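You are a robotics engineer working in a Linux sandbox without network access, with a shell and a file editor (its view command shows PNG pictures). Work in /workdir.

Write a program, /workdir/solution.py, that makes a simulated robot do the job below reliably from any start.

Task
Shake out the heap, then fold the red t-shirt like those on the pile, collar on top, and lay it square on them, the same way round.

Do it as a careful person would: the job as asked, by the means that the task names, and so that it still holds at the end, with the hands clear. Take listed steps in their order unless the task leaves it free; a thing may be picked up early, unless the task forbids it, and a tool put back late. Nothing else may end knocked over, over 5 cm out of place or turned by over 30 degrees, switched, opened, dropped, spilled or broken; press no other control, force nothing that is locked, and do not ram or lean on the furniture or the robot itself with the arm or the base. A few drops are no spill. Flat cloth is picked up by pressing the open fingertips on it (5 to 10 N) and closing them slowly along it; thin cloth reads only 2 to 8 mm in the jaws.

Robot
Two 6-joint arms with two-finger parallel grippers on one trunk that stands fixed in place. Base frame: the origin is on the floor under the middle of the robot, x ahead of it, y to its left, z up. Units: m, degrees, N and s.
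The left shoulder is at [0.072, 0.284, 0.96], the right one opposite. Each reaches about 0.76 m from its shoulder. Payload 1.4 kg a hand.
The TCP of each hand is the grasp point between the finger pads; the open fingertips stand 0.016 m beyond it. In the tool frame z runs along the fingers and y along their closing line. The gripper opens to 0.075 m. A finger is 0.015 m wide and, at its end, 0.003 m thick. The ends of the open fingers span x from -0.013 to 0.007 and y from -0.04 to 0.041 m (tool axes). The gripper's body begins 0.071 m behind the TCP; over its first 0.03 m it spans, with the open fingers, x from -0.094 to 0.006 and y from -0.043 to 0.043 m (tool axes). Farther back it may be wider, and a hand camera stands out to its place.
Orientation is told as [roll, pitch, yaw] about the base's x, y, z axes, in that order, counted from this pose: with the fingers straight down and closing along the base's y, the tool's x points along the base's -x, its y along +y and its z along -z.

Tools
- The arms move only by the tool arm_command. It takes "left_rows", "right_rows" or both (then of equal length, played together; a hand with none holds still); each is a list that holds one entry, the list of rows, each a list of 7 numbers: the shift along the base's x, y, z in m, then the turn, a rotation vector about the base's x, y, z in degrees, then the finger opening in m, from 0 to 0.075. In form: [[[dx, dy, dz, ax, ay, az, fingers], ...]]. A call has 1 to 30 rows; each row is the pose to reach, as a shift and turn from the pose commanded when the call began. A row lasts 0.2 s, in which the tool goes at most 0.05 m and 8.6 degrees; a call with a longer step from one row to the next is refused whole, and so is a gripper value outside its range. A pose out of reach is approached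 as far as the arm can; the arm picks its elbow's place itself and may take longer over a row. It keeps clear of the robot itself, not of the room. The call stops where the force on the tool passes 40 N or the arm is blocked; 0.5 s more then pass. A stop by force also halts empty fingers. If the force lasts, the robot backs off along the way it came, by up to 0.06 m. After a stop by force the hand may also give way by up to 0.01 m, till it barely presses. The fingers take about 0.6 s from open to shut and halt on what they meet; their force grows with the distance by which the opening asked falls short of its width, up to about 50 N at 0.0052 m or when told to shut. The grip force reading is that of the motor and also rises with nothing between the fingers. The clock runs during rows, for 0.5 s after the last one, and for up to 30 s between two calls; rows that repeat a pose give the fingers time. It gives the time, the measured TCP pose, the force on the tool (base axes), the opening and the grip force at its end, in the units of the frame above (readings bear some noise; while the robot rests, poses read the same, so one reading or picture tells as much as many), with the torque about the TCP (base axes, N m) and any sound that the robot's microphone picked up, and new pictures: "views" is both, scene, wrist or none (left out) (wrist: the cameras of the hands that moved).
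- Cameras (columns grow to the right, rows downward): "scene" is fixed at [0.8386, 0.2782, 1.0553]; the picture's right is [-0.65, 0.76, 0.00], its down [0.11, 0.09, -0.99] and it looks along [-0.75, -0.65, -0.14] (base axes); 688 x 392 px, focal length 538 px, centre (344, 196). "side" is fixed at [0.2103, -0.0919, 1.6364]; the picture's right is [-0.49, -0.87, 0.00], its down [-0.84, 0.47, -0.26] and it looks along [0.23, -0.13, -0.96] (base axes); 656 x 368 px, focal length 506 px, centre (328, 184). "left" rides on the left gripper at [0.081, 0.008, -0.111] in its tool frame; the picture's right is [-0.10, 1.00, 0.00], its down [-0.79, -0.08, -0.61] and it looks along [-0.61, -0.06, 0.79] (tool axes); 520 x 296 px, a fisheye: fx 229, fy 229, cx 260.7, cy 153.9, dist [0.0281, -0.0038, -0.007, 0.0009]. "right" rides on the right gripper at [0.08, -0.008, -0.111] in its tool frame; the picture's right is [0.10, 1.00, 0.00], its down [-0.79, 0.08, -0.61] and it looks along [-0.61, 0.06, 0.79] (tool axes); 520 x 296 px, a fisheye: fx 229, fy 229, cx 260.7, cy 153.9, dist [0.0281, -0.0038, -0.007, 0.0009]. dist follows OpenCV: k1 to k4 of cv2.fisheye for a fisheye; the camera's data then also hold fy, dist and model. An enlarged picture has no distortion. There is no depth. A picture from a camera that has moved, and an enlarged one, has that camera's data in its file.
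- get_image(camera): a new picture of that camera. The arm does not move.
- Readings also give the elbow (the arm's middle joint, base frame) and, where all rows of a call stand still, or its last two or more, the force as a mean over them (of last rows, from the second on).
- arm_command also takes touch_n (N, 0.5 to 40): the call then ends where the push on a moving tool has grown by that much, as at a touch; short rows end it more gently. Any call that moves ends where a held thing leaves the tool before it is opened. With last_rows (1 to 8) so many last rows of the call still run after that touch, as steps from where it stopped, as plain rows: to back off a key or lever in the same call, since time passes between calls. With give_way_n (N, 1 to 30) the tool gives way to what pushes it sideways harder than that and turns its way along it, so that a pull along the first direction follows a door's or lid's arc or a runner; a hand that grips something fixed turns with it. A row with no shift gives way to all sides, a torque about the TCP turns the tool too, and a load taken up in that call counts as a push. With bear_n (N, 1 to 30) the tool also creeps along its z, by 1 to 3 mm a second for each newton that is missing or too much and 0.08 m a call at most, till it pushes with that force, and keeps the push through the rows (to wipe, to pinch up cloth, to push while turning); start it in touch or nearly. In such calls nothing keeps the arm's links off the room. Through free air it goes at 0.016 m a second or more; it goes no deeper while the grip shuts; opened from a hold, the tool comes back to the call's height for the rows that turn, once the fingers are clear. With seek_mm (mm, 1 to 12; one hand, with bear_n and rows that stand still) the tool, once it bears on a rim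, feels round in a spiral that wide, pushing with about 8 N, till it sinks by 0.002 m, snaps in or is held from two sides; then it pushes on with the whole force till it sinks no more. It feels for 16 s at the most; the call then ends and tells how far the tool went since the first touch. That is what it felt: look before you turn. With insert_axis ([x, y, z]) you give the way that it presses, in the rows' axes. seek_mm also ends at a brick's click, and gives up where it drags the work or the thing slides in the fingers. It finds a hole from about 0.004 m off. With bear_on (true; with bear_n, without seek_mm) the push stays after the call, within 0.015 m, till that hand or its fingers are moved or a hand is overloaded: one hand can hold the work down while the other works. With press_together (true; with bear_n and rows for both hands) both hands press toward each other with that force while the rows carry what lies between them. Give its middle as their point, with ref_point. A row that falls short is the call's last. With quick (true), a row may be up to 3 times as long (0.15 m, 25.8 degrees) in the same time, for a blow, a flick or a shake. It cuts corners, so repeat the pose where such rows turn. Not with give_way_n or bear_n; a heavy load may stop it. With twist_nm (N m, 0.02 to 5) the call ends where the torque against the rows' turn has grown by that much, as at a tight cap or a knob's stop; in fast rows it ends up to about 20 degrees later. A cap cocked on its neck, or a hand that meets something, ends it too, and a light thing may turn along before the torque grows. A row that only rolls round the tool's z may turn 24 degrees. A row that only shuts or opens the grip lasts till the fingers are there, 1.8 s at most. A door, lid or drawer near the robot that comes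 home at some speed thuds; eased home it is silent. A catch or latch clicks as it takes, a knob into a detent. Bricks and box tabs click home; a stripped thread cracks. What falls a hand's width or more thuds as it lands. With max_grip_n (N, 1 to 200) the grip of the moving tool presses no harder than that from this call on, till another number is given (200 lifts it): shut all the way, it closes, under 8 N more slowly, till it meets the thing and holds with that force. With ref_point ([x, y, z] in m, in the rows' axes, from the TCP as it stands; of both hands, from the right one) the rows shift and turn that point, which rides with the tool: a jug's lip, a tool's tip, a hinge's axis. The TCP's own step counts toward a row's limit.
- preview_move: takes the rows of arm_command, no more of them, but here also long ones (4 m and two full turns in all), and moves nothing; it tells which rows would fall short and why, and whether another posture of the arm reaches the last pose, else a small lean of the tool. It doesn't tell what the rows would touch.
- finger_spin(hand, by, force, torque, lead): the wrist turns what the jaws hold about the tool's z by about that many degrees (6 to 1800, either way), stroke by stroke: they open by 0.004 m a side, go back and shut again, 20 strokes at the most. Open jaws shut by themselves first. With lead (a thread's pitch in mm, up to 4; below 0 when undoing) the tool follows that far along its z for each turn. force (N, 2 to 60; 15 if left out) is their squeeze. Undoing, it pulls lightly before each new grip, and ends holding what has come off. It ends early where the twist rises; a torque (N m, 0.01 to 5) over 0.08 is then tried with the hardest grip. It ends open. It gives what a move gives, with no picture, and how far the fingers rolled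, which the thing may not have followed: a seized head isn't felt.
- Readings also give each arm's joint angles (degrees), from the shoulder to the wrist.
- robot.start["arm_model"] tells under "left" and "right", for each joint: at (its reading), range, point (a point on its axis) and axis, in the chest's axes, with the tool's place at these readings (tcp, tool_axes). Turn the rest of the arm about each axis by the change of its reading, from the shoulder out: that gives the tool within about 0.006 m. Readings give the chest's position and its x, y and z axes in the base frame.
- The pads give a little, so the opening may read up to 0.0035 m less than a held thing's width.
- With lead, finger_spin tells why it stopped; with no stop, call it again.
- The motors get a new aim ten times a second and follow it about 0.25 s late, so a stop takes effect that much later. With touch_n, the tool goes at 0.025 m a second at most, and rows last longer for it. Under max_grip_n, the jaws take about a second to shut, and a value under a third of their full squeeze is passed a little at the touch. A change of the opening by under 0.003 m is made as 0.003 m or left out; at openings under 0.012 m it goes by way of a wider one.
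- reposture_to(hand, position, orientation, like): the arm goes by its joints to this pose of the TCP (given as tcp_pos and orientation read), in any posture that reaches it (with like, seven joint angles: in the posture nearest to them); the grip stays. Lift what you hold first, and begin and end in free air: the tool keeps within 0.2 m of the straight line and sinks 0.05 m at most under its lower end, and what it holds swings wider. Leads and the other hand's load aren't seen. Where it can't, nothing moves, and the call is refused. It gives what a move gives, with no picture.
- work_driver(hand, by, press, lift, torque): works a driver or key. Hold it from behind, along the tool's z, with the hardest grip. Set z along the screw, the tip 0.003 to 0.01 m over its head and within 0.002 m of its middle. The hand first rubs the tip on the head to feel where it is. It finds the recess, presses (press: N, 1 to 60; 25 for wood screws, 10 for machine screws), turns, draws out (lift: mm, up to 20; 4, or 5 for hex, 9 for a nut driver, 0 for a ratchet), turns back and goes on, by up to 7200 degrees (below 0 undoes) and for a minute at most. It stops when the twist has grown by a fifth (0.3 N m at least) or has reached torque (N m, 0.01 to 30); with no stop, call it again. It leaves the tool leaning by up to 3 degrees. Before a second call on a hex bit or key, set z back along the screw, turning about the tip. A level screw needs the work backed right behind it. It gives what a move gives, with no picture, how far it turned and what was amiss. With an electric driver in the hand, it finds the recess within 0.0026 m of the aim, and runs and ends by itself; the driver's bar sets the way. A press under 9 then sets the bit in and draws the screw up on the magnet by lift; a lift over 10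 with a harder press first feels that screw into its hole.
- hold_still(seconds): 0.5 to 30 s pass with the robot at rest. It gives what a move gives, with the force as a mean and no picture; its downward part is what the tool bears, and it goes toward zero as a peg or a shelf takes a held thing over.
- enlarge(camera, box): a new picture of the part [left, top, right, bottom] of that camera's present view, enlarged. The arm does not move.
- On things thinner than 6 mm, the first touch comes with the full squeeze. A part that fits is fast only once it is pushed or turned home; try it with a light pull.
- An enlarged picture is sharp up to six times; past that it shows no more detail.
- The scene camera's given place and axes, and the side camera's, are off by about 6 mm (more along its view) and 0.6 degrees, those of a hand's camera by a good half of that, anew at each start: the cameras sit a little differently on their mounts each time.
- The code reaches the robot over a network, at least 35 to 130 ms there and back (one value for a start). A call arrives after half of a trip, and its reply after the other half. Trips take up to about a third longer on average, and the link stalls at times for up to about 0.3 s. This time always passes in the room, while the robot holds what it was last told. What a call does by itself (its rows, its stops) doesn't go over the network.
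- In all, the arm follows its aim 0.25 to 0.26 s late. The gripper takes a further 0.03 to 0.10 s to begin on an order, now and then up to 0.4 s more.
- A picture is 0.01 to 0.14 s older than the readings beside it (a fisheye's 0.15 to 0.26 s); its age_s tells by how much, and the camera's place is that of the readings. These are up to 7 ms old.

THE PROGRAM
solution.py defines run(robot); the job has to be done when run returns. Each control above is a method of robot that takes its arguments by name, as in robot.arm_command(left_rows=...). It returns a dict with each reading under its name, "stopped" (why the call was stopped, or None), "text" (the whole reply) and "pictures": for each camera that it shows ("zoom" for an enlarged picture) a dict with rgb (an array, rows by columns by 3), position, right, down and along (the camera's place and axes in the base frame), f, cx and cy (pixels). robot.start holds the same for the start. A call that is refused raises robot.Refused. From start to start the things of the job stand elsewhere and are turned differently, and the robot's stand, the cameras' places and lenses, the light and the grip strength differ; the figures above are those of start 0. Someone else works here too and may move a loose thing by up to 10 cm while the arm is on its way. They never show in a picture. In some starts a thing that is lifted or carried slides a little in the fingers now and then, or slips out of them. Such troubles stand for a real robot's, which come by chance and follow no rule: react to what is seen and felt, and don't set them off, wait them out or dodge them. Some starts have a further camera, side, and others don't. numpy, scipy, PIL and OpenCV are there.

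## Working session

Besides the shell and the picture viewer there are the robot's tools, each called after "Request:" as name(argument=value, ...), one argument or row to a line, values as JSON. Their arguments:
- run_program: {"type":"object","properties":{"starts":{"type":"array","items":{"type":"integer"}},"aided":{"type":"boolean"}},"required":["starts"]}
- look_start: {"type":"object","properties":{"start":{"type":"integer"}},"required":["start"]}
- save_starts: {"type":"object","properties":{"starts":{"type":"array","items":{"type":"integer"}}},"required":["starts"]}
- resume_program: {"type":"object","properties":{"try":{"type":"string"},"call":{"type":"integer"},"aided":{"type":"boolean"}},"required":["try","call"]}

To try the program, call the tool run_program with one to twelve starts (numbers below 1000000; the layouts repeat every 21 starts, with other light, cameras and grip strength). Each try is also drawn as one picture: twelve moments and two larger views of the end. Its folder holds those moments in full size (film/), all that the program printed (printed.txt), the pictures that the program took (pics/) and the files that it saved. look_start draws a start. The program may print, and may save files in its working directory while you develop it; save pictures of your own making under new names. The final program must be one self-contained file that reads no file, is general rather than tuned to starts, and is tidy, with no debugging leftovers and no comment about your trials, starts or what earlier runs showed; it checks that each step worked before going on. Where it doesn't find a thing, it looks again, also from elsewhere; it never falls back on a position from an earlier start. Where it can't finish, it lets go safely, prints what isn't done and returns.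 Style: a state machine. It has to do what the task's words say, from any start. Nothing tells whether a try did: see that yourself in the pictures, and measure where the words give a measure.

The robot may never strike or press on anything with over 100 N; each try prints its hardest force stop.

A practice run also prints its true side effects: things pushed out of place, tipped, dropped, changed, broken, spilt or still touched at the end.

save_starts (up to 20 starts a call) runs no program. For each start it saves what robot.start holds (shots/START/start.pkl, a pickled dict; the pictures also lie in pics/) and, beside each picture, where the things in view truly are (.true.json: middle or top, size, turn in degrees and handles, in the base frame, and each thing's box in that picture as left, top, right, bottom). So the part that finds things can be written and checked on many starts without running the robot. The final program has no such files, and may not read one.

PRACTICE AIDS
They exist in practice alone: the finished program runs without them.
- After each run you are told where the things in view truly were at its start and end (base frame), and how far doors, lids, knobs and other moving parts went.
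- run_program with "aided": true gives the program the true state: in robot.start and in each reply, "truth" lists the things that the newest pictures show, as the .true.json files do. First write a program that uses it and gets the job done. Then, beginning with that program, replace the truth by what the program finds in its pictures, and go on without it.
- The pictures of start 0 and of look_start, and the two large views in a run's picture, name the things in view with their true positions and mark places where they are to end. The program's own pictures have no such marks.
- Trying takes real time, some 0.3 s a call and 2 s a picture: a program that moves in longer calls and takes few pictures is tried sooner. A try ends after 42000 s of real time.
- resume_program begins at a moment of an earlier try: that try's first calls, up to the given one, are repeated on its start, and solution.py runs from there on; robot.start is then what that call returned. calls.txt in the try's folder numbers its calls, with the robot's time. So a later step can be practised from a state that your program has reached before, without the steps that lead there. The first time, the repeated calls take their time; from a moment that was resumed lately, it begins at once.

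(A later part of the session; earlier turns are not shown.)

```bash
cd /workdir; ls; ls src exp | head -80; wc -l src/*.py
```

```text
build.py
build_dev.py
calib_an.py
coll.py
ed.py
exp
fake.py
hand_masks.pkl
layouts.py
loc
log.txt
mont.py
pics
replay.py
res.py
runs
seq.py
shots
show.py
smoke.py
solution.py
src
st.py
start0
tools_tmp
top.py
tops.py
view
vs2.py
vsearch.py
exp:
e2.py
e3.py
e4.py
e5.py
e_common_016.py
src_029
src_030
src_031
src_033
src_034
src_035
src_036

src:
__pycache__
base.py
dev.py
e_common.py
harness.py
p1_geom.py
p2_arms.py
p3_cam.py
p4_things.py
p5_shirt.py
p6_moves.py
p7_slide.py
p8_job.py
prog.py
x33.py
   194 src/base.py
    41 src/dev.py
    91 src/e_common.py
    71 src/harness.py
   185 src/p1_geom.py
   141 src/p2_arms.py
   270 src/p3_cam.py
   114 src/p4_things.py
   187 src/p5_shirt.py
   324 src/p6_moves.py
   186 src/p7_slide.py
   397 src/p8_job.py
  1804 src/prog.py
    42 src/x33.py
  4047 total
```

```bash
cd /workdir; cat src/p6_moves.py
```

```text
# ---------------------------------------------------------- handling cloth

ASIDE = {h: forward(h, [-10, 0, 55, 82, 90, 0]) for h in HANDS}
PINCH_Z = TABLE_Z + 0.002


def other(hand):
    return HANDS[1 - HANDS.index(hand)]


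def viewpoint(point):
    """The right hand's pose for looking down on this point, past the fingers."""
    outward = np.asarray(point) - BASE['right'][:2]
    past = np.interp(np.linalg.norm(outward), [0.235, 0.32, 0.55], [0, 20, 20])
    return forward('right', [min(heading(outward) + past, 62), 7, 37, 75, 105, -108])


def fingertips_at(hand, point, yaw=0., free=20., lean=0., room=4.):
    """A pose with the fingertips at the point, closing across `yaw` give or take `free`, and fairly upright."""
    options = [(abs(t - lean) + 30 * (d / max(free, 1)) ** 2, yaw + d, t)
               for d in np.arange(-free, free + 1, 5.) for t in range(-30, 47, 2)]
    for _, y, t in sorted(options):
        R = tool(y, t)
        p = np.asarray(point, float) - FINGERTIP * R[:, 2]
        if trunk_gap(p, R) > 0 and slack(hand, p, R) > room and slack(hand, p + 0.05 * UP, R) > 1:
            return p, R
    raise Trouble(f'the {hand} hand cannot reach {np.round(point, 2)}')


def nearest_to(hand, point, yaw, free, lean=0.):
    """The same, but a point that is too far away is drawn in towards the shoulder."""
    inward = unit(at_height(BASE[hand] - point, 0))
    for distance in np.arange(0.004, 0.15, 0.008):
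        try:
            fingertips_at(hand, point + (distance - 0.008) * inward, yaw, free, lean, room=2)
            return fingertips_at(hand, point + max(distance - 0.004, 0) * inward, yaw, free, lean, room=5)
        except Trouble:
            continue
    raise Trouble(f'the {hand} hand cannot reach {np.round(point, 2)}')


def crosswise(hand, point, axis, tilt=0.):
    """A pose with the fingertips at the point that closes along `axis`.

    The fingers point towards the other hand, to keep the wrists apart, and forward by about `tilt`.
    """
    options = [(abs(t - tilt) + 0.7 * abs(inward - 35), t, inward) for t in range(-30, 91, 3) for inward in range(0, 66, 5)]
    for _, t, inward in sorted(options):
        R = rz(axis) @ ry(-t) @ tool(-90 * SIDE[hand], inward)
        p = np.asarray(point, float) - FINGERTIP * R[:, 2]
        if slack(hand, p, R) > 4:
            return p, R
    raise Trouble(f'the {hand} hand cannot reach {np.round(point, 2)}')


def raised(poses, height):
    return {h: (p + height * UP, R) for h, (p, R) in poses.items()}


def shifted(poses, offsets):
    return {h: (p + at_height(offsets[h], 0), R) for h, (p, R) in poses.items()}


def press_and_close(path, poses, opening, lift):
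    """Press the open fingertips on the cloth, close them along it and raise it a little.

    The arm is soft, the more so the farther it reaches: how far it stays above its command tells how hard it presses.
    """
    arms, hands = path.arms, list(poses)

    def by_reach(hand, values):
        return np.interp(np.linalg.norm((poses[hand][0] - BASE[hand])[:2]), [0.3, 0.5, 0.62], values)

    path.fingers(opening, hands).to(raised(poses, 0.05), by_joints=True).to(raised(poses, 0.012), step=0.02)
    path.to({h: (p - by_reach(h, [0.006, 0.011, 0.016]) * UP, R) for h, (p, R) in poses.items()}, rows=3).by(-0.0005 * UP, hands)
    try:
        path.run()
        missing = {h: by_reach(h, [0.008, 0.017, 0.026]) + arms.deeper[h] - arms.lag(h)[2] for h in hands}
        path.each_by({h: -np.clip(missing[h], -0.006, 0.014) * UP for h in hands})
        path.by(0.002 * UP, hands, opening=0.014, rows=3).by(0.001 * UP, hands, opening=0.).by(0.003 * UP, hands, rows=3)
        path.to(raised(poses, lift), step=0.02).run()
    except Trouble as trouble:
        for h in hands:
            arms.deeper[h] -= 0.003 * (h in str(trouble) and 'force' in str(trouble))
        raise


def pinch(path, cloth, poses, opening=0.035, lift=0.015, thickness=0.):
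    """Hover, look and pinch; a hand that catches too little tries again wider and, if it caught nothing, farther in.

    Returns how far off its pose each hand saw the cloth.
    """
    arms, tips = path.arms, {h: p + FINGERTIP * R[:, 2] for h, (p, R) in poses.items()}
    reply = path.fingers(opening, list(poses)).to(raised(poses, 0.05), by_joints=True).wait(2).run(views='wrist')
    offsets = {h: np.maximum(cloth.offset(reply, h, tips[h]), [-trunk_gap(*poses[h]), -np.inf]) for h in poses}
    shifts = dict(offsets)
    for wider, least in ((0., thickness), (0.01, thickness), (0.02, 0.)):
        press_and_close(path, shifted(poses, shifts), opening + wider, lift)
        poses = {h: pose for h, pose in poses.items() if not arms.holds(h, least)}
        if not poses:
            return offsets
        for h in poses:
            shifts[h] = shifts[h] + 0.006 * (not arms.holds(h)) * cloth.inward(tips[h])
            arms.deeper[h] = min(arms.deeper[h] + 0.0015, 0.004)
        let_go(path, list(poses), opening)
    raise Trouble(f"the {' and the '.join(poses)} hand caught no cloth")


def let_go(path, hands=HANDS, opening=0.03):
    return path.by(0.001 * UP, hands, opening=opening).by(0.002 * UP, hands, rows=2)


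def draw_back(path, hands=HANDS):
    return path.each_by({h: 0.02 * UP - 0.05 * path.at[h][1][:, 2] for h in hands}, step=0.03)


class Spread:
    """The shirt, held by two pinches. Each hand keeps its turn against the line between them, so that nothing twists."""

    def __init__(self, arms):
        left, right = (arms.aim[h][0] for h in HANDS)
        self.arms, self.half_span, self.taken_at = arms, max(np.linalg.norm(left - right) / 2, 0.125), (left + right) / 2
        self.rolls = {h: wrap(heading(arms.aim[h][1][:, 1]) - heading(left - right)) for h in HANDS}

    def at(self, x, z, lean, y=0.):
        return {h: leaning(h, [x, y + SIDE[h] * self.half_span, z], 0, lean, np.clip(self.rolls[h], -100, 100)) for h in HANDS}

    def lift(self):
        self.arms.path().to(self.at(0.43, 1.04, 45, self.taken_at[1] / 2)).to(self.at(0.45, 1.27, 75)).run()

    def stretch(self, most):
        """Part the hands until the cloth holds them back."""
        while self.half_span < most:
            self.half_span = min(self.half_span + 0.02, most)
            self.arms.path().to(self.at(0.45, 1.27, 75)).run()
            held_back = (self.arms.lag('right') - self.arms.lag('left'))[1] / 2
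            if held_back > 0.009:
                self.half_span -= held_back
                break

    def shake(self):
        path = self.arms.path()
        for x, z in 3 * [(0.53, 1.21), (0.42, 1.3)]:
            path.to(self.at(x, z, 75), step=0.1495, turn=25).wait(1)
        path.to(self.at(0.45, 1.27, 75)).run(quick=True)

    def put_down(self, path):
        draw_back(let_go(path)).run()

    def lay_away(self, hem_x):
        """Let the lower edge down on the table and lay the rest out beyond it."""
        y, far_x = max(self.half_span - 0.235, 0), max(hem_x + 0.3, 0.66)
        near_x = max(far_x - 0.39, 0.3)
        path = self.arms.path().to(self.at(near_x, 1.17, 60, y)).wait(2).to(self.at(near_x, 1.09, 50, y))
        self.put_down(path.to(self.at(far_x, TABLE_Z + 0.04, 40, y), step=0.04))

    def fling(self, hem_x):
        """Swing the hanging shirt out over the table, draw it down flat towards the robot and let go."""
        path = self.arms.path()
        path.to(self.at(0.33, 1.22, 70)).run()
        for x, z, lean in ((0.42, 1.22, 70), (0.55, 1.21, 78), (0.66, 1.17, 82), (0.67, 1.15, 82), (0.67, 1.04, 74),
                           (0.63, 0.91, 54), (0.57, 0.83, 36)):
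            path.to(self.at(x, z, lean), step=0.149, turn=25)
        path.run(quick=True)
        self.draw_to(hem_x)

    def draw_to(self, hem_x):
        self.put_down(self.arms.path().to(self.at(hem_x + 0.015, TABLE_Z + 0.028, 4), step=0.035))


class Side:
    """A side of the spread shirt: the hand next to it takes the sleeve, and the other hand helps at the corner of the hem."""

    def __init__(self, arms, cloth, shirt, hand):
        helper, sign = other(hand), SIDE[hand]
        self.path, self.cloth, self.shirt, self.hand, self.helper, self.sign = arms.path(), cloth, shirt, hand, helper, sign
        self.holds = {hand: cloth.sleeve_hold(shirt, sign), helper: cloth.hem_corner(shirt, sign) + [0.022, -0.012]}
        excess = cloth.extent(shirt, -sign, ARMPIT, LENGTH) - FOLD_LINE - 0.002
        evening_out = np.clip(excess, -0.01, 0.01) if excess < 0.04 else 0.
        taken_up = np.interp(self.holds[hand][1], [0.175, 0.195], [0.037, 0.031])
        self.pivots = {hand: FOLD_LINE - evening_out + taken_up / 2, helper: FOLD_LINE + 0.013}
        self.offsets = {h: np.zeros(2) for h in HANDS}
        corner = at_height(shirt.world(self.holds[helper] * [1, sign]), PINCH_Z)
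        self.upright = fingertips_at(helper, corner, shirt.angle, 20, room=8)[1]
        self.waiting = {hand: leaning(hand, [0.5, sign * 0.36, 0.92], 0, 15)}

    def pose(self, hand, point, angle):
        """The fingertips at the point, once the side has turned by this angle; the helper leans over with the cloth."""
        if hand == self.hand:
            return nearest_to(hand, point, self.shirt.angle - self.sign * min(angle / 6, 15), 15)
        axis = self.sign * at_height(towards(self.shirt.angle), 0)
        R = from_rotvec(np.interp(angle, [0, 60, 180], [0, 42, 50]) * axis) @ self.upright
        return point - FINGERTIP * R[:, 2], R

    def at(self, hands, angle, above=0., beyond=0.):
        """Poses on the arc over the fold line."""
        def pose(hand):
            (u, v), c, s = self.holds[hand], np.cos(np.radians(angle)), np.sin(np.radians(angle))
            radius = max(v - self.pivots[hand], (v - 0.05) / 2)
            point = self.shirt.world([u, self.sign * (v - radius * (1 - c) - beyond)]) + self.offsets[hand]
            return self.pose(hand, at_height(point, PINCH_Z + above + 0.7 * radius * s), angle)

        return {h: pose(h) for h in hands}

    def take(self):
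        """The helper goes first: leaning over, it makes room for the other hand."""
        self.path.fingers(0.035).to({**self.waiting, **self.at([self.helper], 0, 0.12)}, by_joints=True)
        self.offsets.update(pinch(self.path, self.cloth, self.at([self.helper], 0), lift=0.012))
        self.path.to(self.at([self.helper], 60, 0.01))
        self.offsets.update(pinch(self.path, self.cloth, self.at([self.hand], 0), lift=0.012))
        return self.path.to(self.at(HANDS, 55, 0.01), step=0.035).to(self.at(HANDS, 90, 0.01), step=0.035)

    def fold(self):
        path = self.take().to(self.at(HANDS, 130, 0.01), step=0.035).to(self.at(HANDS, 165, 0.01), step=0.035)
        let_go(path.to(self.at(HANDS, 180, 0.014, -0.003)), opening=0.025).to(self.at(HANDS, 180, 0.024, 0.013))
        path.to({**self.at([self.hand], 180, 0.084, 0.013), **self.at([self.helper], 180, 0.06, 0.08)}, step=0.03)
        path.to({**self.waiting, **self.at([self.helper], 180, 0.12, 0.15)}, by_joints=True).run()

    def turn_over(self, hem_x):
        """Lift the shirt by this side, carry it outward and lay it down on its other face, like a page."""
        def at(corner, sleeve):
            corner = np.array([hem_x + 0.03, self.sign * corner[0], TABLE_Z + corner[1]])
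            sleeve = np.array([min(0.595, corner[0] + apart - 0.04), self.sign * sleeve[0], TABLE_Z + sleeve[1]])
            return {self.helper: self.pose(self.helper, corner, 180), self.hand: leaning(self.hand, sleeve, self.sign * -15, 20)}

        apart = self.holds[self.hand][0] - self.holds[self.helper][0]
        path = self.take().to(at((0.11, 0.2), (0.17, 0.27))).to(at((0.19, 0.33), (0.29, 0.42))).wait(2)
        for corner, sleeve in (((0.12, 0.3), (0.23, 0.36)), ((0., 0.19), (0.1, 0.22)), ((-0.14, 0.025), (-0.04, 0.043))):
            path.to(at(corner, sleeve), step=0.04)
        draw_back(let_go(path)).to(at((-0.22, 0.14), (0.1, 0.2))).run()


def tuck_in(arms, cloth, strip, hand, bulge):
    """Lay what still sticks out beside a folded side inward."""
    def at(v, above=0.):
        return {hand: nearest_to(hand, at_height(strip.world([bulge[0], SIDE[hand] * v]), PINCH_Z + above), strip.angle, 15)}

    path = arms.path(hand)
    offsets = pinch(path, cloth, at(bulge[1] - 0.014), lift=0.012)
    path.to(shifted(at(FOLD_LINE - 0.005, 0.035), offsets)).to(shifted(at(0.058, 0.025), offsets))
    draw_back(let_go(path, [hand]), [hand]).run()


def across(frame, u, z, half, tilt=0., toe=0.):
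    """Poses for both hands on the two sides of a strip, closing along it or, by the angle `toe`, towards its corners."""
    return {h: crosswise(h, at_height(frame.world([u, SIDE[h] * half]), z), frame.angle + SIDE[h] * toe, tilt) for h in HANDS}


def fold_hem_to_collar(arms, cloth, strip, table_edge):
    """Draw the strip nearer by its hem, then turn the hem over to the collar, onto the middle of the shoulders."""
    start = max(0.013, table_edge + 0.025 - strip.origin[0])
    end, (middle, half) = 0.375 - start, cloth.span(strip, start - 0.005, start + 0.03)
    strip = strip.moved([0, middle], heading(np.array([0.34, cloth.span(strip, 0.3, 0.38)[0] - middle])))
    path = arms.path().fingers(0.045).to(across(strip, start, PINCH_Z + 0.08, half + 0.04), by_joints=True)
    offsets = pinch(path, cloth, across(strip, start, PINCH_Z, half), 0.045, thickness=0.0015)
    strip = strip.moved([min(0.225 - strip.origin[0], 0), 0])

    def at(u, z, tilt=0.):
        return shifted(across(strip, u, z, half, tilt), offsets)

    path.to(at(start, 0.765), step=0.03)
    for share, z, tilt in ((0.08, 0.83, 0), (0.25, 0.89, -10), (0.5, 0.915, -20), (0.78, 0.87, -30), (0.93, 0.81, -30), (1, 0.78, -30)):
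        path.to(at(start + share * (end - start), z, tilt), step=0.04)
    let_go(path).to(at(end + 0.025, 0.795, -30)).by(0.06 * UP)
    path.each_by({h: np.array([-0.08, SIDE[h] * 0.08, 0.03]) for h in HANDS}).run()


def swing_round(arms, cloth, parcel, near_x):
    """Pinch the right end of the fold and lead it round, so that the folded shirt trails half round with its fold taut."""
    def at(point, turn, z):
        azimuth = heading(point - BASE['right'][:2])
        for lean in range(0, 50, 2):
            R = tool(azimuth, lean, parcel.angle - 60 + turn - azimuth)
            p = at_height(point, z) - FINGERTIP * R[:, 2]
            if slack('right', p, R) > 4:
                break
        return {'right': (p, R)}

    hold, radius = parcel.world([0.017, 0.02] - parcel.half), 0.17
    path = arms.path('right')
    pinch(path, cloth, at(hold, 0, PINCH_Z + 0.006), opening=0.05, lift=0.012)
    pivot = np.array([near_x, -0.13]) - radius * towards(220)
    for turn in np.linspace(0, 177, 13):
        path.to(at(pivot + radius * towards(220 + turn), 0.96 * turn - parcel.angle, TABLE_Z + 0.02), step=0.025)
    draw_back(let_go(path.wait(1), ['right']), ['right']).run()


def fold_grip(hand, fold, half):
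    """A pose that closes on a corner of the fold, the more aslant the farther away it lies.

    Its outer finger comes down on the table before the inner one presses the cloth flat, so that it takes all layers.
    """
    point = at_height(fold.world([-0.014, SIDE[hand] * half]), PINCH_Z + 0.006)
    for toe, inward in ((30, 35), (35, 37), (42, 39), (50, 40), (60, 41)):
        R = rz(fold.angle + SIDE[hand] * toe) @ ry(8) @ tool(-90 * SIDE[hand], inward)
        p = point - FINGERTIP * R[:, 2]
        if slack(hand, p - 0.02 * UP, R) > 2:
            break
    return p, R


def lay_on_pile(arms, cloth, parcel, pile):
    """Lift the folded shirt by its fold and lay it on the pile, the collar first and facing up."""
    (fold, half), length = cloth.fold_edge(parcel), 2 * parcel.half[0] + 0.009
    grips = {h: fold_grip(h, fold, half) for h in HANDS}
    path = arms.path().fingers(0.055).to({h: (p + [-0.01, SIDE[h] * 0.036, 0.08], R) for h, (p, R) in grips.items()}, by_joints=True)
    offsets = pinch(path, cloth, grips, 0.055, lift=0.02, thickness=0.0055)

    def at(frame, u, z, tilt, toe=0., outward=0.006):
        return shifted(across(frame, u, z, half + outward, tilt, toe), offsets)

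    for u, height, toe in ((-0.04, 0.13, 20), (-0.1, 0.23, 5), (-0.08, 0.28, 0)):
        path.to(at(fold, u, TABLE_Z + height, 10, toe), step=0.04)
    collar = pile.moved([length / 2 + 0.005, -0.002])
    path.to(at(collar, 0.03, PILE_TOP + length + 0.025, 25), step=0.04).wait(1)
    path.to(at(collar, 0.025, PILE_TOP + length - 0.01, 25), step=0.02).wait(2)
    for angle in (20, 40, 60, 78, 90):
        c, s = abs(np.cos(np.radians(angle))), np.sin(np.radians(angle))
        u, z = 0.025 - (length + 0.008) * s ** 1.35, PILE_TOP + 0.013 + (length - 0.023) * c ** 1.35
        path.to(at(collar, u, z, 25 + angle / 3), step=0.03)
    let_go(path.wait(2), opening=0.03).to(at(collar, -length - 0.01, PILE_TOP + 0.036, 55, outward=0.022), step=0.02)
    path.to(at(collar, -length - 0.01, PILE_TOP + 0.11, 40, outward=0.03)).by([0, 0.12, 0.04], ['left']).run()
```

```bash
cd /workdir; cat src/p8_job.py
```

```text
# ----------------------------------------------------------------- the job

MIDDLE, RIGHT, FAR_RIGHT = np.array([(0.48, 0.), (0.5, -0.33), (0.52, -0.72)])
WORK_AREA = Box(0.55, 0., 0, [0.35, 0.24])
CLEAR_NECKLINE, FAINT_NECKLINE = 6.8, 3.
LEAST_HEM_LIKENESS = 0.6
MOST_VISITS = {'inspect_shirt': 24, 'fold_in_half': 12, 'fetch_pile': 12, 'return_pile': 14}
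LAST_RESTART, LAST_SHAKE = 520, 800  # s on the robot's clock


class Job:
    """A state machine: each state looks, checks what was done before, takes one step and returns the next state."""

    def __init__(self, robot):
        self.eyes = Eyes(robot)
        self.arms = Arms(robot, self.eyes.joint_errors)
        self.visits, self.troubles = Counter(), 0
        self.tray = self.tray_home = self.pile = self.pile_home = None
        self.shirt_at, self.shirt, self.parcel = RIGHT, None, None
        self.laid, self.hem_shakes, self.sleeve_shakes, self.turns, self.tucks = None, 0, 0, 0, 0
        self.pile_away, self.stacked, self.given_up = False, False, False
        self.not_done = []

    def run(self):
        state = self.find_table
        while state:
            self.visits[state.__name__] += 1
            if self.visits[state.__name__] > MOST_VISITS.get(state.__name__, 6):
                state = self.give_up(state)
                continue
            try:
                state, self.troubles = state(), 0
            except Trouble as trouble:
                print(f'{state.__name__}: {trouble}')
                self.troubles += 1
                self.free_hands()
        print('Not done: ' + '; '.join(self.not_done) if self.not_done else 'The shirt lies folded on the pile.')

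    def give_up(self, state):
        """Note what is left undone and go on to what can still be put back."""
        if state == self.finish:
            return None
        if state == self.return_tray:
            self.not_done.append('the tray is not back in its place')
            return self.finish
        if state == self.return_pile:
            self.not_done.append('the pile is not back in its place')
        else:
            self.not_done.append(f'the shirt is not folded on the pile ({state.__name__} failed)')
        self.given_up = True
        if self.pile_away and state != self.return_pile:
            return self.return_pile
        return self.return_tray if self.tray_home else self.finish

    def free_hands(self):
        """Put down whatever the hands still hold, and raise them."""
        arms = self.arms
        for _ in range(3):
            try:
                path = arms.path()
                carrying = [h for h in HANDS if arms.holds(h) and arms.aim[h][0][2] > TABLE_Z + 0.2]
                if len(carrying) == 1:
                    idle = other(carrying[0])
                    path.fingers(0.04, [idle]).to({idle: ASIDE[idle]}, by_joints=True)
                for x, z, lean in ((0.55, 1.15, 75), (0.56, 0.9, 45), (self.hem_x + 0.1, 0.78, 10)) if carrying else ():
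                    y, half_span = 0.05 * self.pile_away, 0.125 * (len(carrying) - 1)
                    path.to({h: leaning(h, [x, y + SIDE[h] * half_span, z], 0, lean) for h in carrying})
                low = [h for h in HANDS if path.at[h][0][2] < TABLE_Z + 0.2]
                draw_back(let_go(path), low).by(0.04 * UP, low).run(max_grip_n=200)
                return arms.get_in_step()
            except Trouble as trouble:
                print(f'freeing the hands: {trouble}')

    # ---- looking

    @property
    def hem_x(self):
        """How far from the robot to lay the hem."""
        return np.clip(self.eyes.corner[0] + 0.015, 0.295, 0.39)

    def look(self, point):
        goals = {'right': viewpoint(point)}
        if np.linalg.norm(self.arms.aim['left'][0] - ASIDE['left'][0]) > 0.05:
            goals['left'] = ASIDE['left']
        path = self.arms.path(*goals).to(goals, by_joints=True, opening=0.).wait(2)
        return self.eyes.survey(path.run(views='wrist'), 'right')

    def find(self, name, finder, point):
        """Look for a thing where it should be, then all along the table; returns it and the view."""
        for place in (point, point + [0, 0.12], point - [0, 0.12], MIDDLE, RIGHT, FAR_RIGHT):
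            view = self.look(place)
            thing = finder(self.eyes, view)
            if thing:
                return thing, view
        raise Trouble(f'the {name} is not to be seen')

    def find_shirt(self):
        cloth = self.find('shirt', find_cloth, self.shirt_at)[0]
        if cloth.top.in_sight(cloth.outline).mean() < 0.95 and np.linalg.norm(cloth.middle - self.shirt_at) > 0.04:
            cloth = self.find('shirt', find_cloth, cloth.middle)[0]
        self.shirt_at = cloth.middle
        return cloth

    # ---- making room

    def find_table(self):
        arms, eyes = self.arms, self.eyes
        if not eyes.calibrate(arms.reply):
            swing = 12 * self.visits['find_table']
            goals = {'left': forward('left', [swing - 30, 2, 44, 81, 60, 112]), 'right': viewpoint(MIDDLE - [0, swing / 500])}
            if not eyes.calibrate(arms.path().to(goals, by_joints=True, opening=0.).wait(2).run(views='wrist')):
                raise Trouble("the table's corner is not to be seen")
        near, left = eyes.corner
        goals = {'left': leaning('left', [near + 0.07, left - 0.08, 0.83], 0, -16), 'right': viewpoint(MIDDLE)}
        eyes.calibrate(arms.path().to(goals, by_joints=True, opening=0.).wait(2).run(views='wrist'))
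        return self.park_tray

    def park_tray(self):
        """Slide the tray out of the only place that both hands reach."""
        self.tray = self.find('tray', find_tray, self.tray.origin if self.tray else MIDDLE)[0].lengthwise(45)
        if WORK_AREA.gap(self.tray.place, self.tray.half) > 0:
            return self.inspect_shirt
        self.tray_home = self.tray_home or self.tray
        self.tray = slide_tray(self.arms, self.tray, Frame(min(self.eyes.corner[0] + 0.54, 0.79), -0.39, 0))
        return self.park_tray

    # ---- spreading the shirt out

    def inspect_shirt(self):
        """Judge how the shirt lies, and take the step that brings it nearer to lying flat on its face.

        Hanging by its hem lets the shoulders fall out, and hanging by its sleeves lets the hem fall out.
        """
        cloth = self.find_shirt()
        corners, likeness = cloth.hem()
        if likeness > LEAST_HEM_LIKENESS and self.laid in ('away', 'upright'):
            left, right = corners
            self.shirt, half = cloth.body(Frame(*(left + right) / 2, heading(left - right) - 90), HALF_WIDTH)
            length, aside = self.shirt.local(cloth.neck(self.shirt).origin)
            wide = half > HALF_WIDTH - 0.009 and not any(cloth.flaw_of_side(self.shirt, side) for side in (1, -1))
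            straight = length > LENGTH - 0.04 and abs(aside) < 0.03 and abs(self.shirt.angle) < 9 and abs(self.shirt.origin[1]) < 0.04
            if wide and straight and self.shirt.origin[0] > self.hem_x + 0.05:
                return self.draw_nearer(cloth, corners)
            if wide and straight and self.face_up(cloth):
                return self.turn_over(cloth)
            if self.hem_shakes < 1 + wide and not (wide and straight and length > LENGTH - 0.023):
                return self.shake_by_hem(cloth, corners)
            sleeves = min(cloth.extent(self.shirt, side, ARMPIT - 0.03, LENGTH) for side in (1, -1))
            if wide and straight and (sleeves > HALF_WIDTH + 0.018 or self.sleeve_shakes >= 2):
                return self.fold_left
        if self.arms.reply['t'] > LAST_SHAKE:
            return self.give_up(self.inspect_shirt)
        if self.laid and self.sleeve_shakes < 4:
            askew = self.laid == 'askew' or self.laid == 'away' and likeness < LEAST_HEM_LIKENESS
            self.sleeve_shakes += 1
            return self.shake_by_ends(cloth, cloth.sleeve_tips_askew(self.sleeve_shakes - 1) if askew else cloth.sleeve_tips())
        self.sleeve_shakes = 0
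        return self.shake_by_ends(cloth)

    def face_up(self, cloth):
        """Whether the front of the collar shows; with each turn of the shirt it has to show more clearly."""
        return neckline(self.eyes, cloth.view, cloth.neck(self.shirt), CLOTH_Z)[0] > CLEAR_NECKLINE + 0.7 * min(self.turns, 3)

    def grips(self, cloth, tips, inset, yaws, free):
        """Poses just inside these tips, the farther in the more often it has gone wrong, and clear of the trunk."""
        def pose(hand, tip, yaw):
            x, y = tip + (inset + 0.005 * min(self.troubles, 4)) * cloth.inward(tip)
            x = max(x, self.eyes.corner[0] + 0.012, BASE[hand][0] + 0.275 * abs(y - BASE[hand][1]))
            return fingertips_at(hand, (x, y, PINCH_Z), yaw, free)

        return {h: pose(h, tip, yaw) for h, tip, yaw in zip(HANDS, tips, yaws)}

    def take(self, cloth, poses, opening):
        path = self.arms.path().fingers(opening)
        path.to({h: (p + [0, SIDE[h] * 0.04, 0.12], R) for h, (p, R) in poses.items()}, by_joints=True)
        pinch(path, cloth, poses, opening, lift=0.03)
        self.shirt_at, self.laid = MIDDLE, None
        return Spread(self.arms)

    def take_hem(self, cloth, corners):
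        return self.take(cloth, self.grips(cloth, corners, 0.014, (0, 0), 25), 0.04)

    def shake_by_ends(self, cloth, *wished):
        """Take the shirt by the wished pair of tips, or else by tips that lie far apart, and shake it out."""
        inset, opening = (0.014, 0.035) if self.laid else (0.008, 0.03)
        pairs = cloth.far_ends()
        for tips in (*wished, *pairs[:max(3, len(pairs) // 10)]):
            try:
                poses = self.grips(cloth, tips, inset, [heading(tip - BASE[h][:2]) for h, tip in zip(HANDS, tips)], 30)
            except Trouble:
                continue
            if min(arms_gap(poses), arms_gap(raised(poses, 0.05))) < self.arms.least_gap:
                continue
            held = self.take(cloth, poses, opening)
            held.lift()
            held.stretch(0.28)
            held.shake()
            held.stretch(0.28)
            held.lay_away(self.hem_x)
            self.hem_shakes, self.laid = 0, 'askew' if held.half_span > 0.255 else 'away'
            return self.inspect_shirt
        return self.move_to_middle(cloth)

    def move_to_middle(self, cloth, lifted=False):
        """With one hand, lay the shirt where both reach it; from the pile it is lifted clear first."""
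        hand = 'left' if self.shirt_at[1] > 0 else 'right'
        tip = cloth.tip(heading(np.array([self.hem_x, 0]) - self.shirt_at))
        point = tip + (0.033 if lifted else 0.012) * cloth.inward(tip)
        point = at_height(point, PINCH_Z + PILE_HEIGHT * (lifted and outside(self.pile.corners(), point[None])[0] < 0.01))
        path = self.arms.path().to({other(hand): ASIDE[other(hand)]}, by_joints=True)
        pinch(path, cloth, {hand: fingertips_at(hand, point, heading(point - BASE[hand]), 60)}, lift=0.03)
        goal = np.array([self.hem_x + 0.12, -SIDE[hand] * (0.12 if lifted else 0.06)])
        for place in (self.shirt_at, goal) if lifted else ():
            path.to({hand: leaning(hand, at_height(place, 1.2), heading(place - BASE[hand][:2]), 45)})
        path.to({hand: leaning(hand, at_height(goal, 0.83 if lifted else 0.79), SIDE[hand] * -40)}, step=0.035)
        draw_back(let_go(path, [hand]), [hand]).run()
        self.shirt_at, self.laid = MIDDLE, None
        return self.inspect_shirt

    def shake_by_hem(self, cloth, corners):
        held = self.take_hem(cloth, corners)
        self.hem_shakes += 1
        held.lift()
        held.stretch(HALF_WIDTH - 0.01)
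        if self.hem_shakes > 1:
            held.shake()
        held.fling(self.hem_x)
        self.laid = 'upright'
        return self.inspect_shirt

    def draw_nearer(self, cloth, corners):
        self.take_hem(cloth, corners).draw_to(self.hem_x)
        self.laid = 'upright'
        return self.inspect_shirt

    def turn_over(self, cloth):
        Side(self.arms, cloth, self.shirt, 'left').turn_over(self.hem_x)
        self.laid, self.hem_shakes, self.sleeve_shakes, self.turns = 'turned', 0, 0, self.turns + 1
        return self.inspect_shirt

    # ---- folding

    def start_over(self, flaw, laid=None):
        print(f'starting over: {flaw}')
        self.laid, self.hem_shakes, self.tucks, self.stacked = laid, 0, 0, False
        return self.return_pile if self.pile_away else self.inspect_shirt

    def fold_left(self):
        return self.fold('left', self.fold_right)

    def fold_right(self):
        return self.fold('right', self.fold_in_half)

    def fold(self, hand, then):
        cloth, side = self.find_shirt(), SIDE[hand]
        shirt = self.shirt = cloth.follow(self.shirt, side)
        flaw = cloth.flaw_of_side(shirt, side)
        if flaw:
            return self.start_over(flaw, 'upright')
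        Side(self.arms, cloth, shirt, hand).fold()
        return then

    def fold_in_half(self):
        cloth = self.find_shirt()
        strip = cloth.headed_for_neck(Frame(*cloth.body(self.shirt, FOLD_LINE)[0].origin, self.shirt.angle))
        for hand in HANDS:
            bulge = cloth.bulge(strip, SIDE[hand])
            if bulge is not None and self.tucks < 3:
                self.tucks += 1
                tuck_in(self.arms, cloth, strip, hand, bulge)
                return self.fold_in_half
        flaw = cloth.flaw_of_fold(strip, 1) or cloth.flaw_of_fold(strip, -1)
        if flaw:
            return self.start_over(flaw, 'upright')
        fold_hem_to_collar(self.arms, cloth, strip, self.eyes.corner[0])
        self.shirt_at = np.array([0.55, strip.origin[1]])
        return self.turn_round

    def find_parcel(self, angle, z=TABLE_Z):
        """The folded shirt, headed for its collar, which lies roughly this way (None if it has come undone), and its cloth."""
        cloth = Cloth(self.eyes, self.find_shirt().view, z + 0.7 * SHIRT_HEIGHT)
        parcel = find_parcel(cloth.top)
        parcel = parcel and parcel.turned_to(angle)
        folded = parcel and (abs(2 * parcel.half - PARCEL_SIZE) < 0.04).all()
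        return parcel if folded else None, cloth

    def turn_round(self):
        """Turn the folded shirt so that, flipped onto the pile, it has its collar where the pile's are."""
        parcel, cloth = self.find_parcel(0)
        if not parcel:
            return self.start_over('the folded shirt is not square')
        swing_round(self.arms, cloth, parcel, max(0.275, self.eyes.corner[0] - 0.03))
        self.shirt_at = MIDDLE
        return self.check_turn

    def check_turn(self):
        self.parcel = self.find_parcel(180)[0]
        if not self.parcel or abs(wrap(self.parcel.angle - 180)) > 25:
            return self.start_over('the folded shirt did not turn as a whole')
        return self.fetch_pile

    # ---- stacking

    def slide_pile(self, goal, tolerance, holds_for, move, obstacles):
        """Slide the pile one arc further; returns False once it is at the goal, or can't come nearer."""
        def room(places):
            gaps = [box.gap(places, self.pile.half) for box in obstacles if box]
            return np.min(gaps + [places[..., 0] - self.eyes.corner[0] - 0.02], axis=0)

        def allowed(places):
            return room(places) > min(room(self.pile.place) - 0.005, 0.03)

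        plan = plan_slide(self.pile, goal, np.array(tolerance), holds_for, allowed)
        if plan:
            self.pile_away = True
            move(self.arms, plan[0], self.pile.place, plan[1])
            self.pile = Box(*plan[1], self.pile.half)
        return bool(plan)

    def fetch_pile(self):
        pile, view = self.find('pile', find_pile, self.pile.origin if self.pile else FAR_RIGHT)
        if not self.pile_away:
            pile = pile.lengthwise(0)
            ends = [neckline(self.eyes, view, pile.moved([sign * pile.half[0], 0], 90 - 90 * sign), PILE_TOP)[0] for sign in (1, -1)]
            self.pile = self.pile_home = pile.turned_to(pile.angle + (180 if ends[1] > max(2 * ends[0], CLEAR_NECKLINE + 1) else 0))
        self.pile = Box(*pile.lengthwise(self.pile.angle).place, self.pile_home.half)
        beside = self.parcel.corners()[:, 1].min() - self.pile.half[1] - 0.04
        goal = np.array([max(0.435, self.eyes.corner[0] + 0.08), min(beside, -0.215), 0])
        if self.slide_pile(goal, (0.025, 0.02, 8), tow_holds, tow, [self.tray, self.parcel]):
            return self.fetch_pile
        if np.linalg.norm(self.pile.origin - goal[:2]) > 0.06:
            raise Trouble('the pile cannot be brought within reach of both hands')
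        return self.stack

    def stack(self):
        parcel, cloth = self.find_parcel(self.parcel.angle)
        if not parcel:
            return self.start_over('the folded shirt has come undone')
        lay_on_pile(self.arms, cloth, parcel, self.pile)
        self.shirt_at = self.pile.origin
        return self.check_stack

    def check_stack(self):
        parcel, cloth = self.find_parcel(self.pile.angle, PILE_TOP)
        clearness, aside = neckline(self.eyes, cloth.view, self.pile.moved([self.pile.half[0] + 0.005, 0]), cloth.top.z, 0.06)
        square = parcel and abs(self.pile.local(parcel.corners()) - self.pile.local(self.pile.corners())).max() < 0.035
        if not square or clearness < FAINT_NECKLINE or abs(aside) > 0.033:
            if self.arms.reply['t'] < LAST_RESTART:
                return self.take_off
            self.not_done.append('the shirt is not folded neatly with its collar in the middle')
        self.stacked = True
        return self.return_pile

    def take_off(self):
        """Take a badly laid shirt off the pile again."""
        cloth = self.find_shirt()
        if outside(self.pile.corners(), cloth.outline).min() > 0.01 and outside(self.pile.corners(), cloth.middle[None]) > 0:
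            return self.start_over('the shirt did not lie square on the pile')
        self.move_to_middle(Cloth(self.eyes, cloth.view, PILE_TOP), lifted=True)
        return self.take_off

    # ---- tidying up

    def return_pile(self):
        pile = self.find('pile', find_stack if self.stacked else find_pile, self.pile.origin)[0]
        self.pile = Box(*pile.turned_to(self.pile.angle).place, self.pile_home.half)
        if self.slide_pile(self.pile_home.place, (0.014, 0.014, 7), push_holds, push, [self.tray]):
            return self.return_pile
        if np.linalg.norm(self.pile.origin - self.pile_home.origin) > 0.045:
            raise Trouble('the pile cannot be pushed to its place')
        self.pile_away = False
        return self.return_tray if self.stacked or self.given_up else self.inspect_shirt

    def return_tray(self):
        home = self.tray_home
        if home:
            self.tray = self.find('tray', find_tray, self.tray.origin)[0].lengthwise(45)
        if not home or np.linalg.norm(self.tray.origin - home.origin) < 0.03 and abs(self.tray.angle - home.angle) < 14:
            return self.finish
        self.tray = slide_tray(self.arms, self.tray, home)
        return self.return_tray

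    def finish(self):
        """With both hands well clear, see that the shirt has stayed on the pile."""
        if not self.stacked:
            self.arms.path().to(ASIDE, by_joints=True, opening=0.04).run()
            return None
        stack = self.find('pile', find_stack, self.pile.origin)[0].turned_to(self.pile.angle)
        if (stack.half - self.pile.half).max() > 0.022:
            self.not_done.append('the shirt does not lie square on the pile')
        return None


def run(robot):
    Job(robot).run()
```

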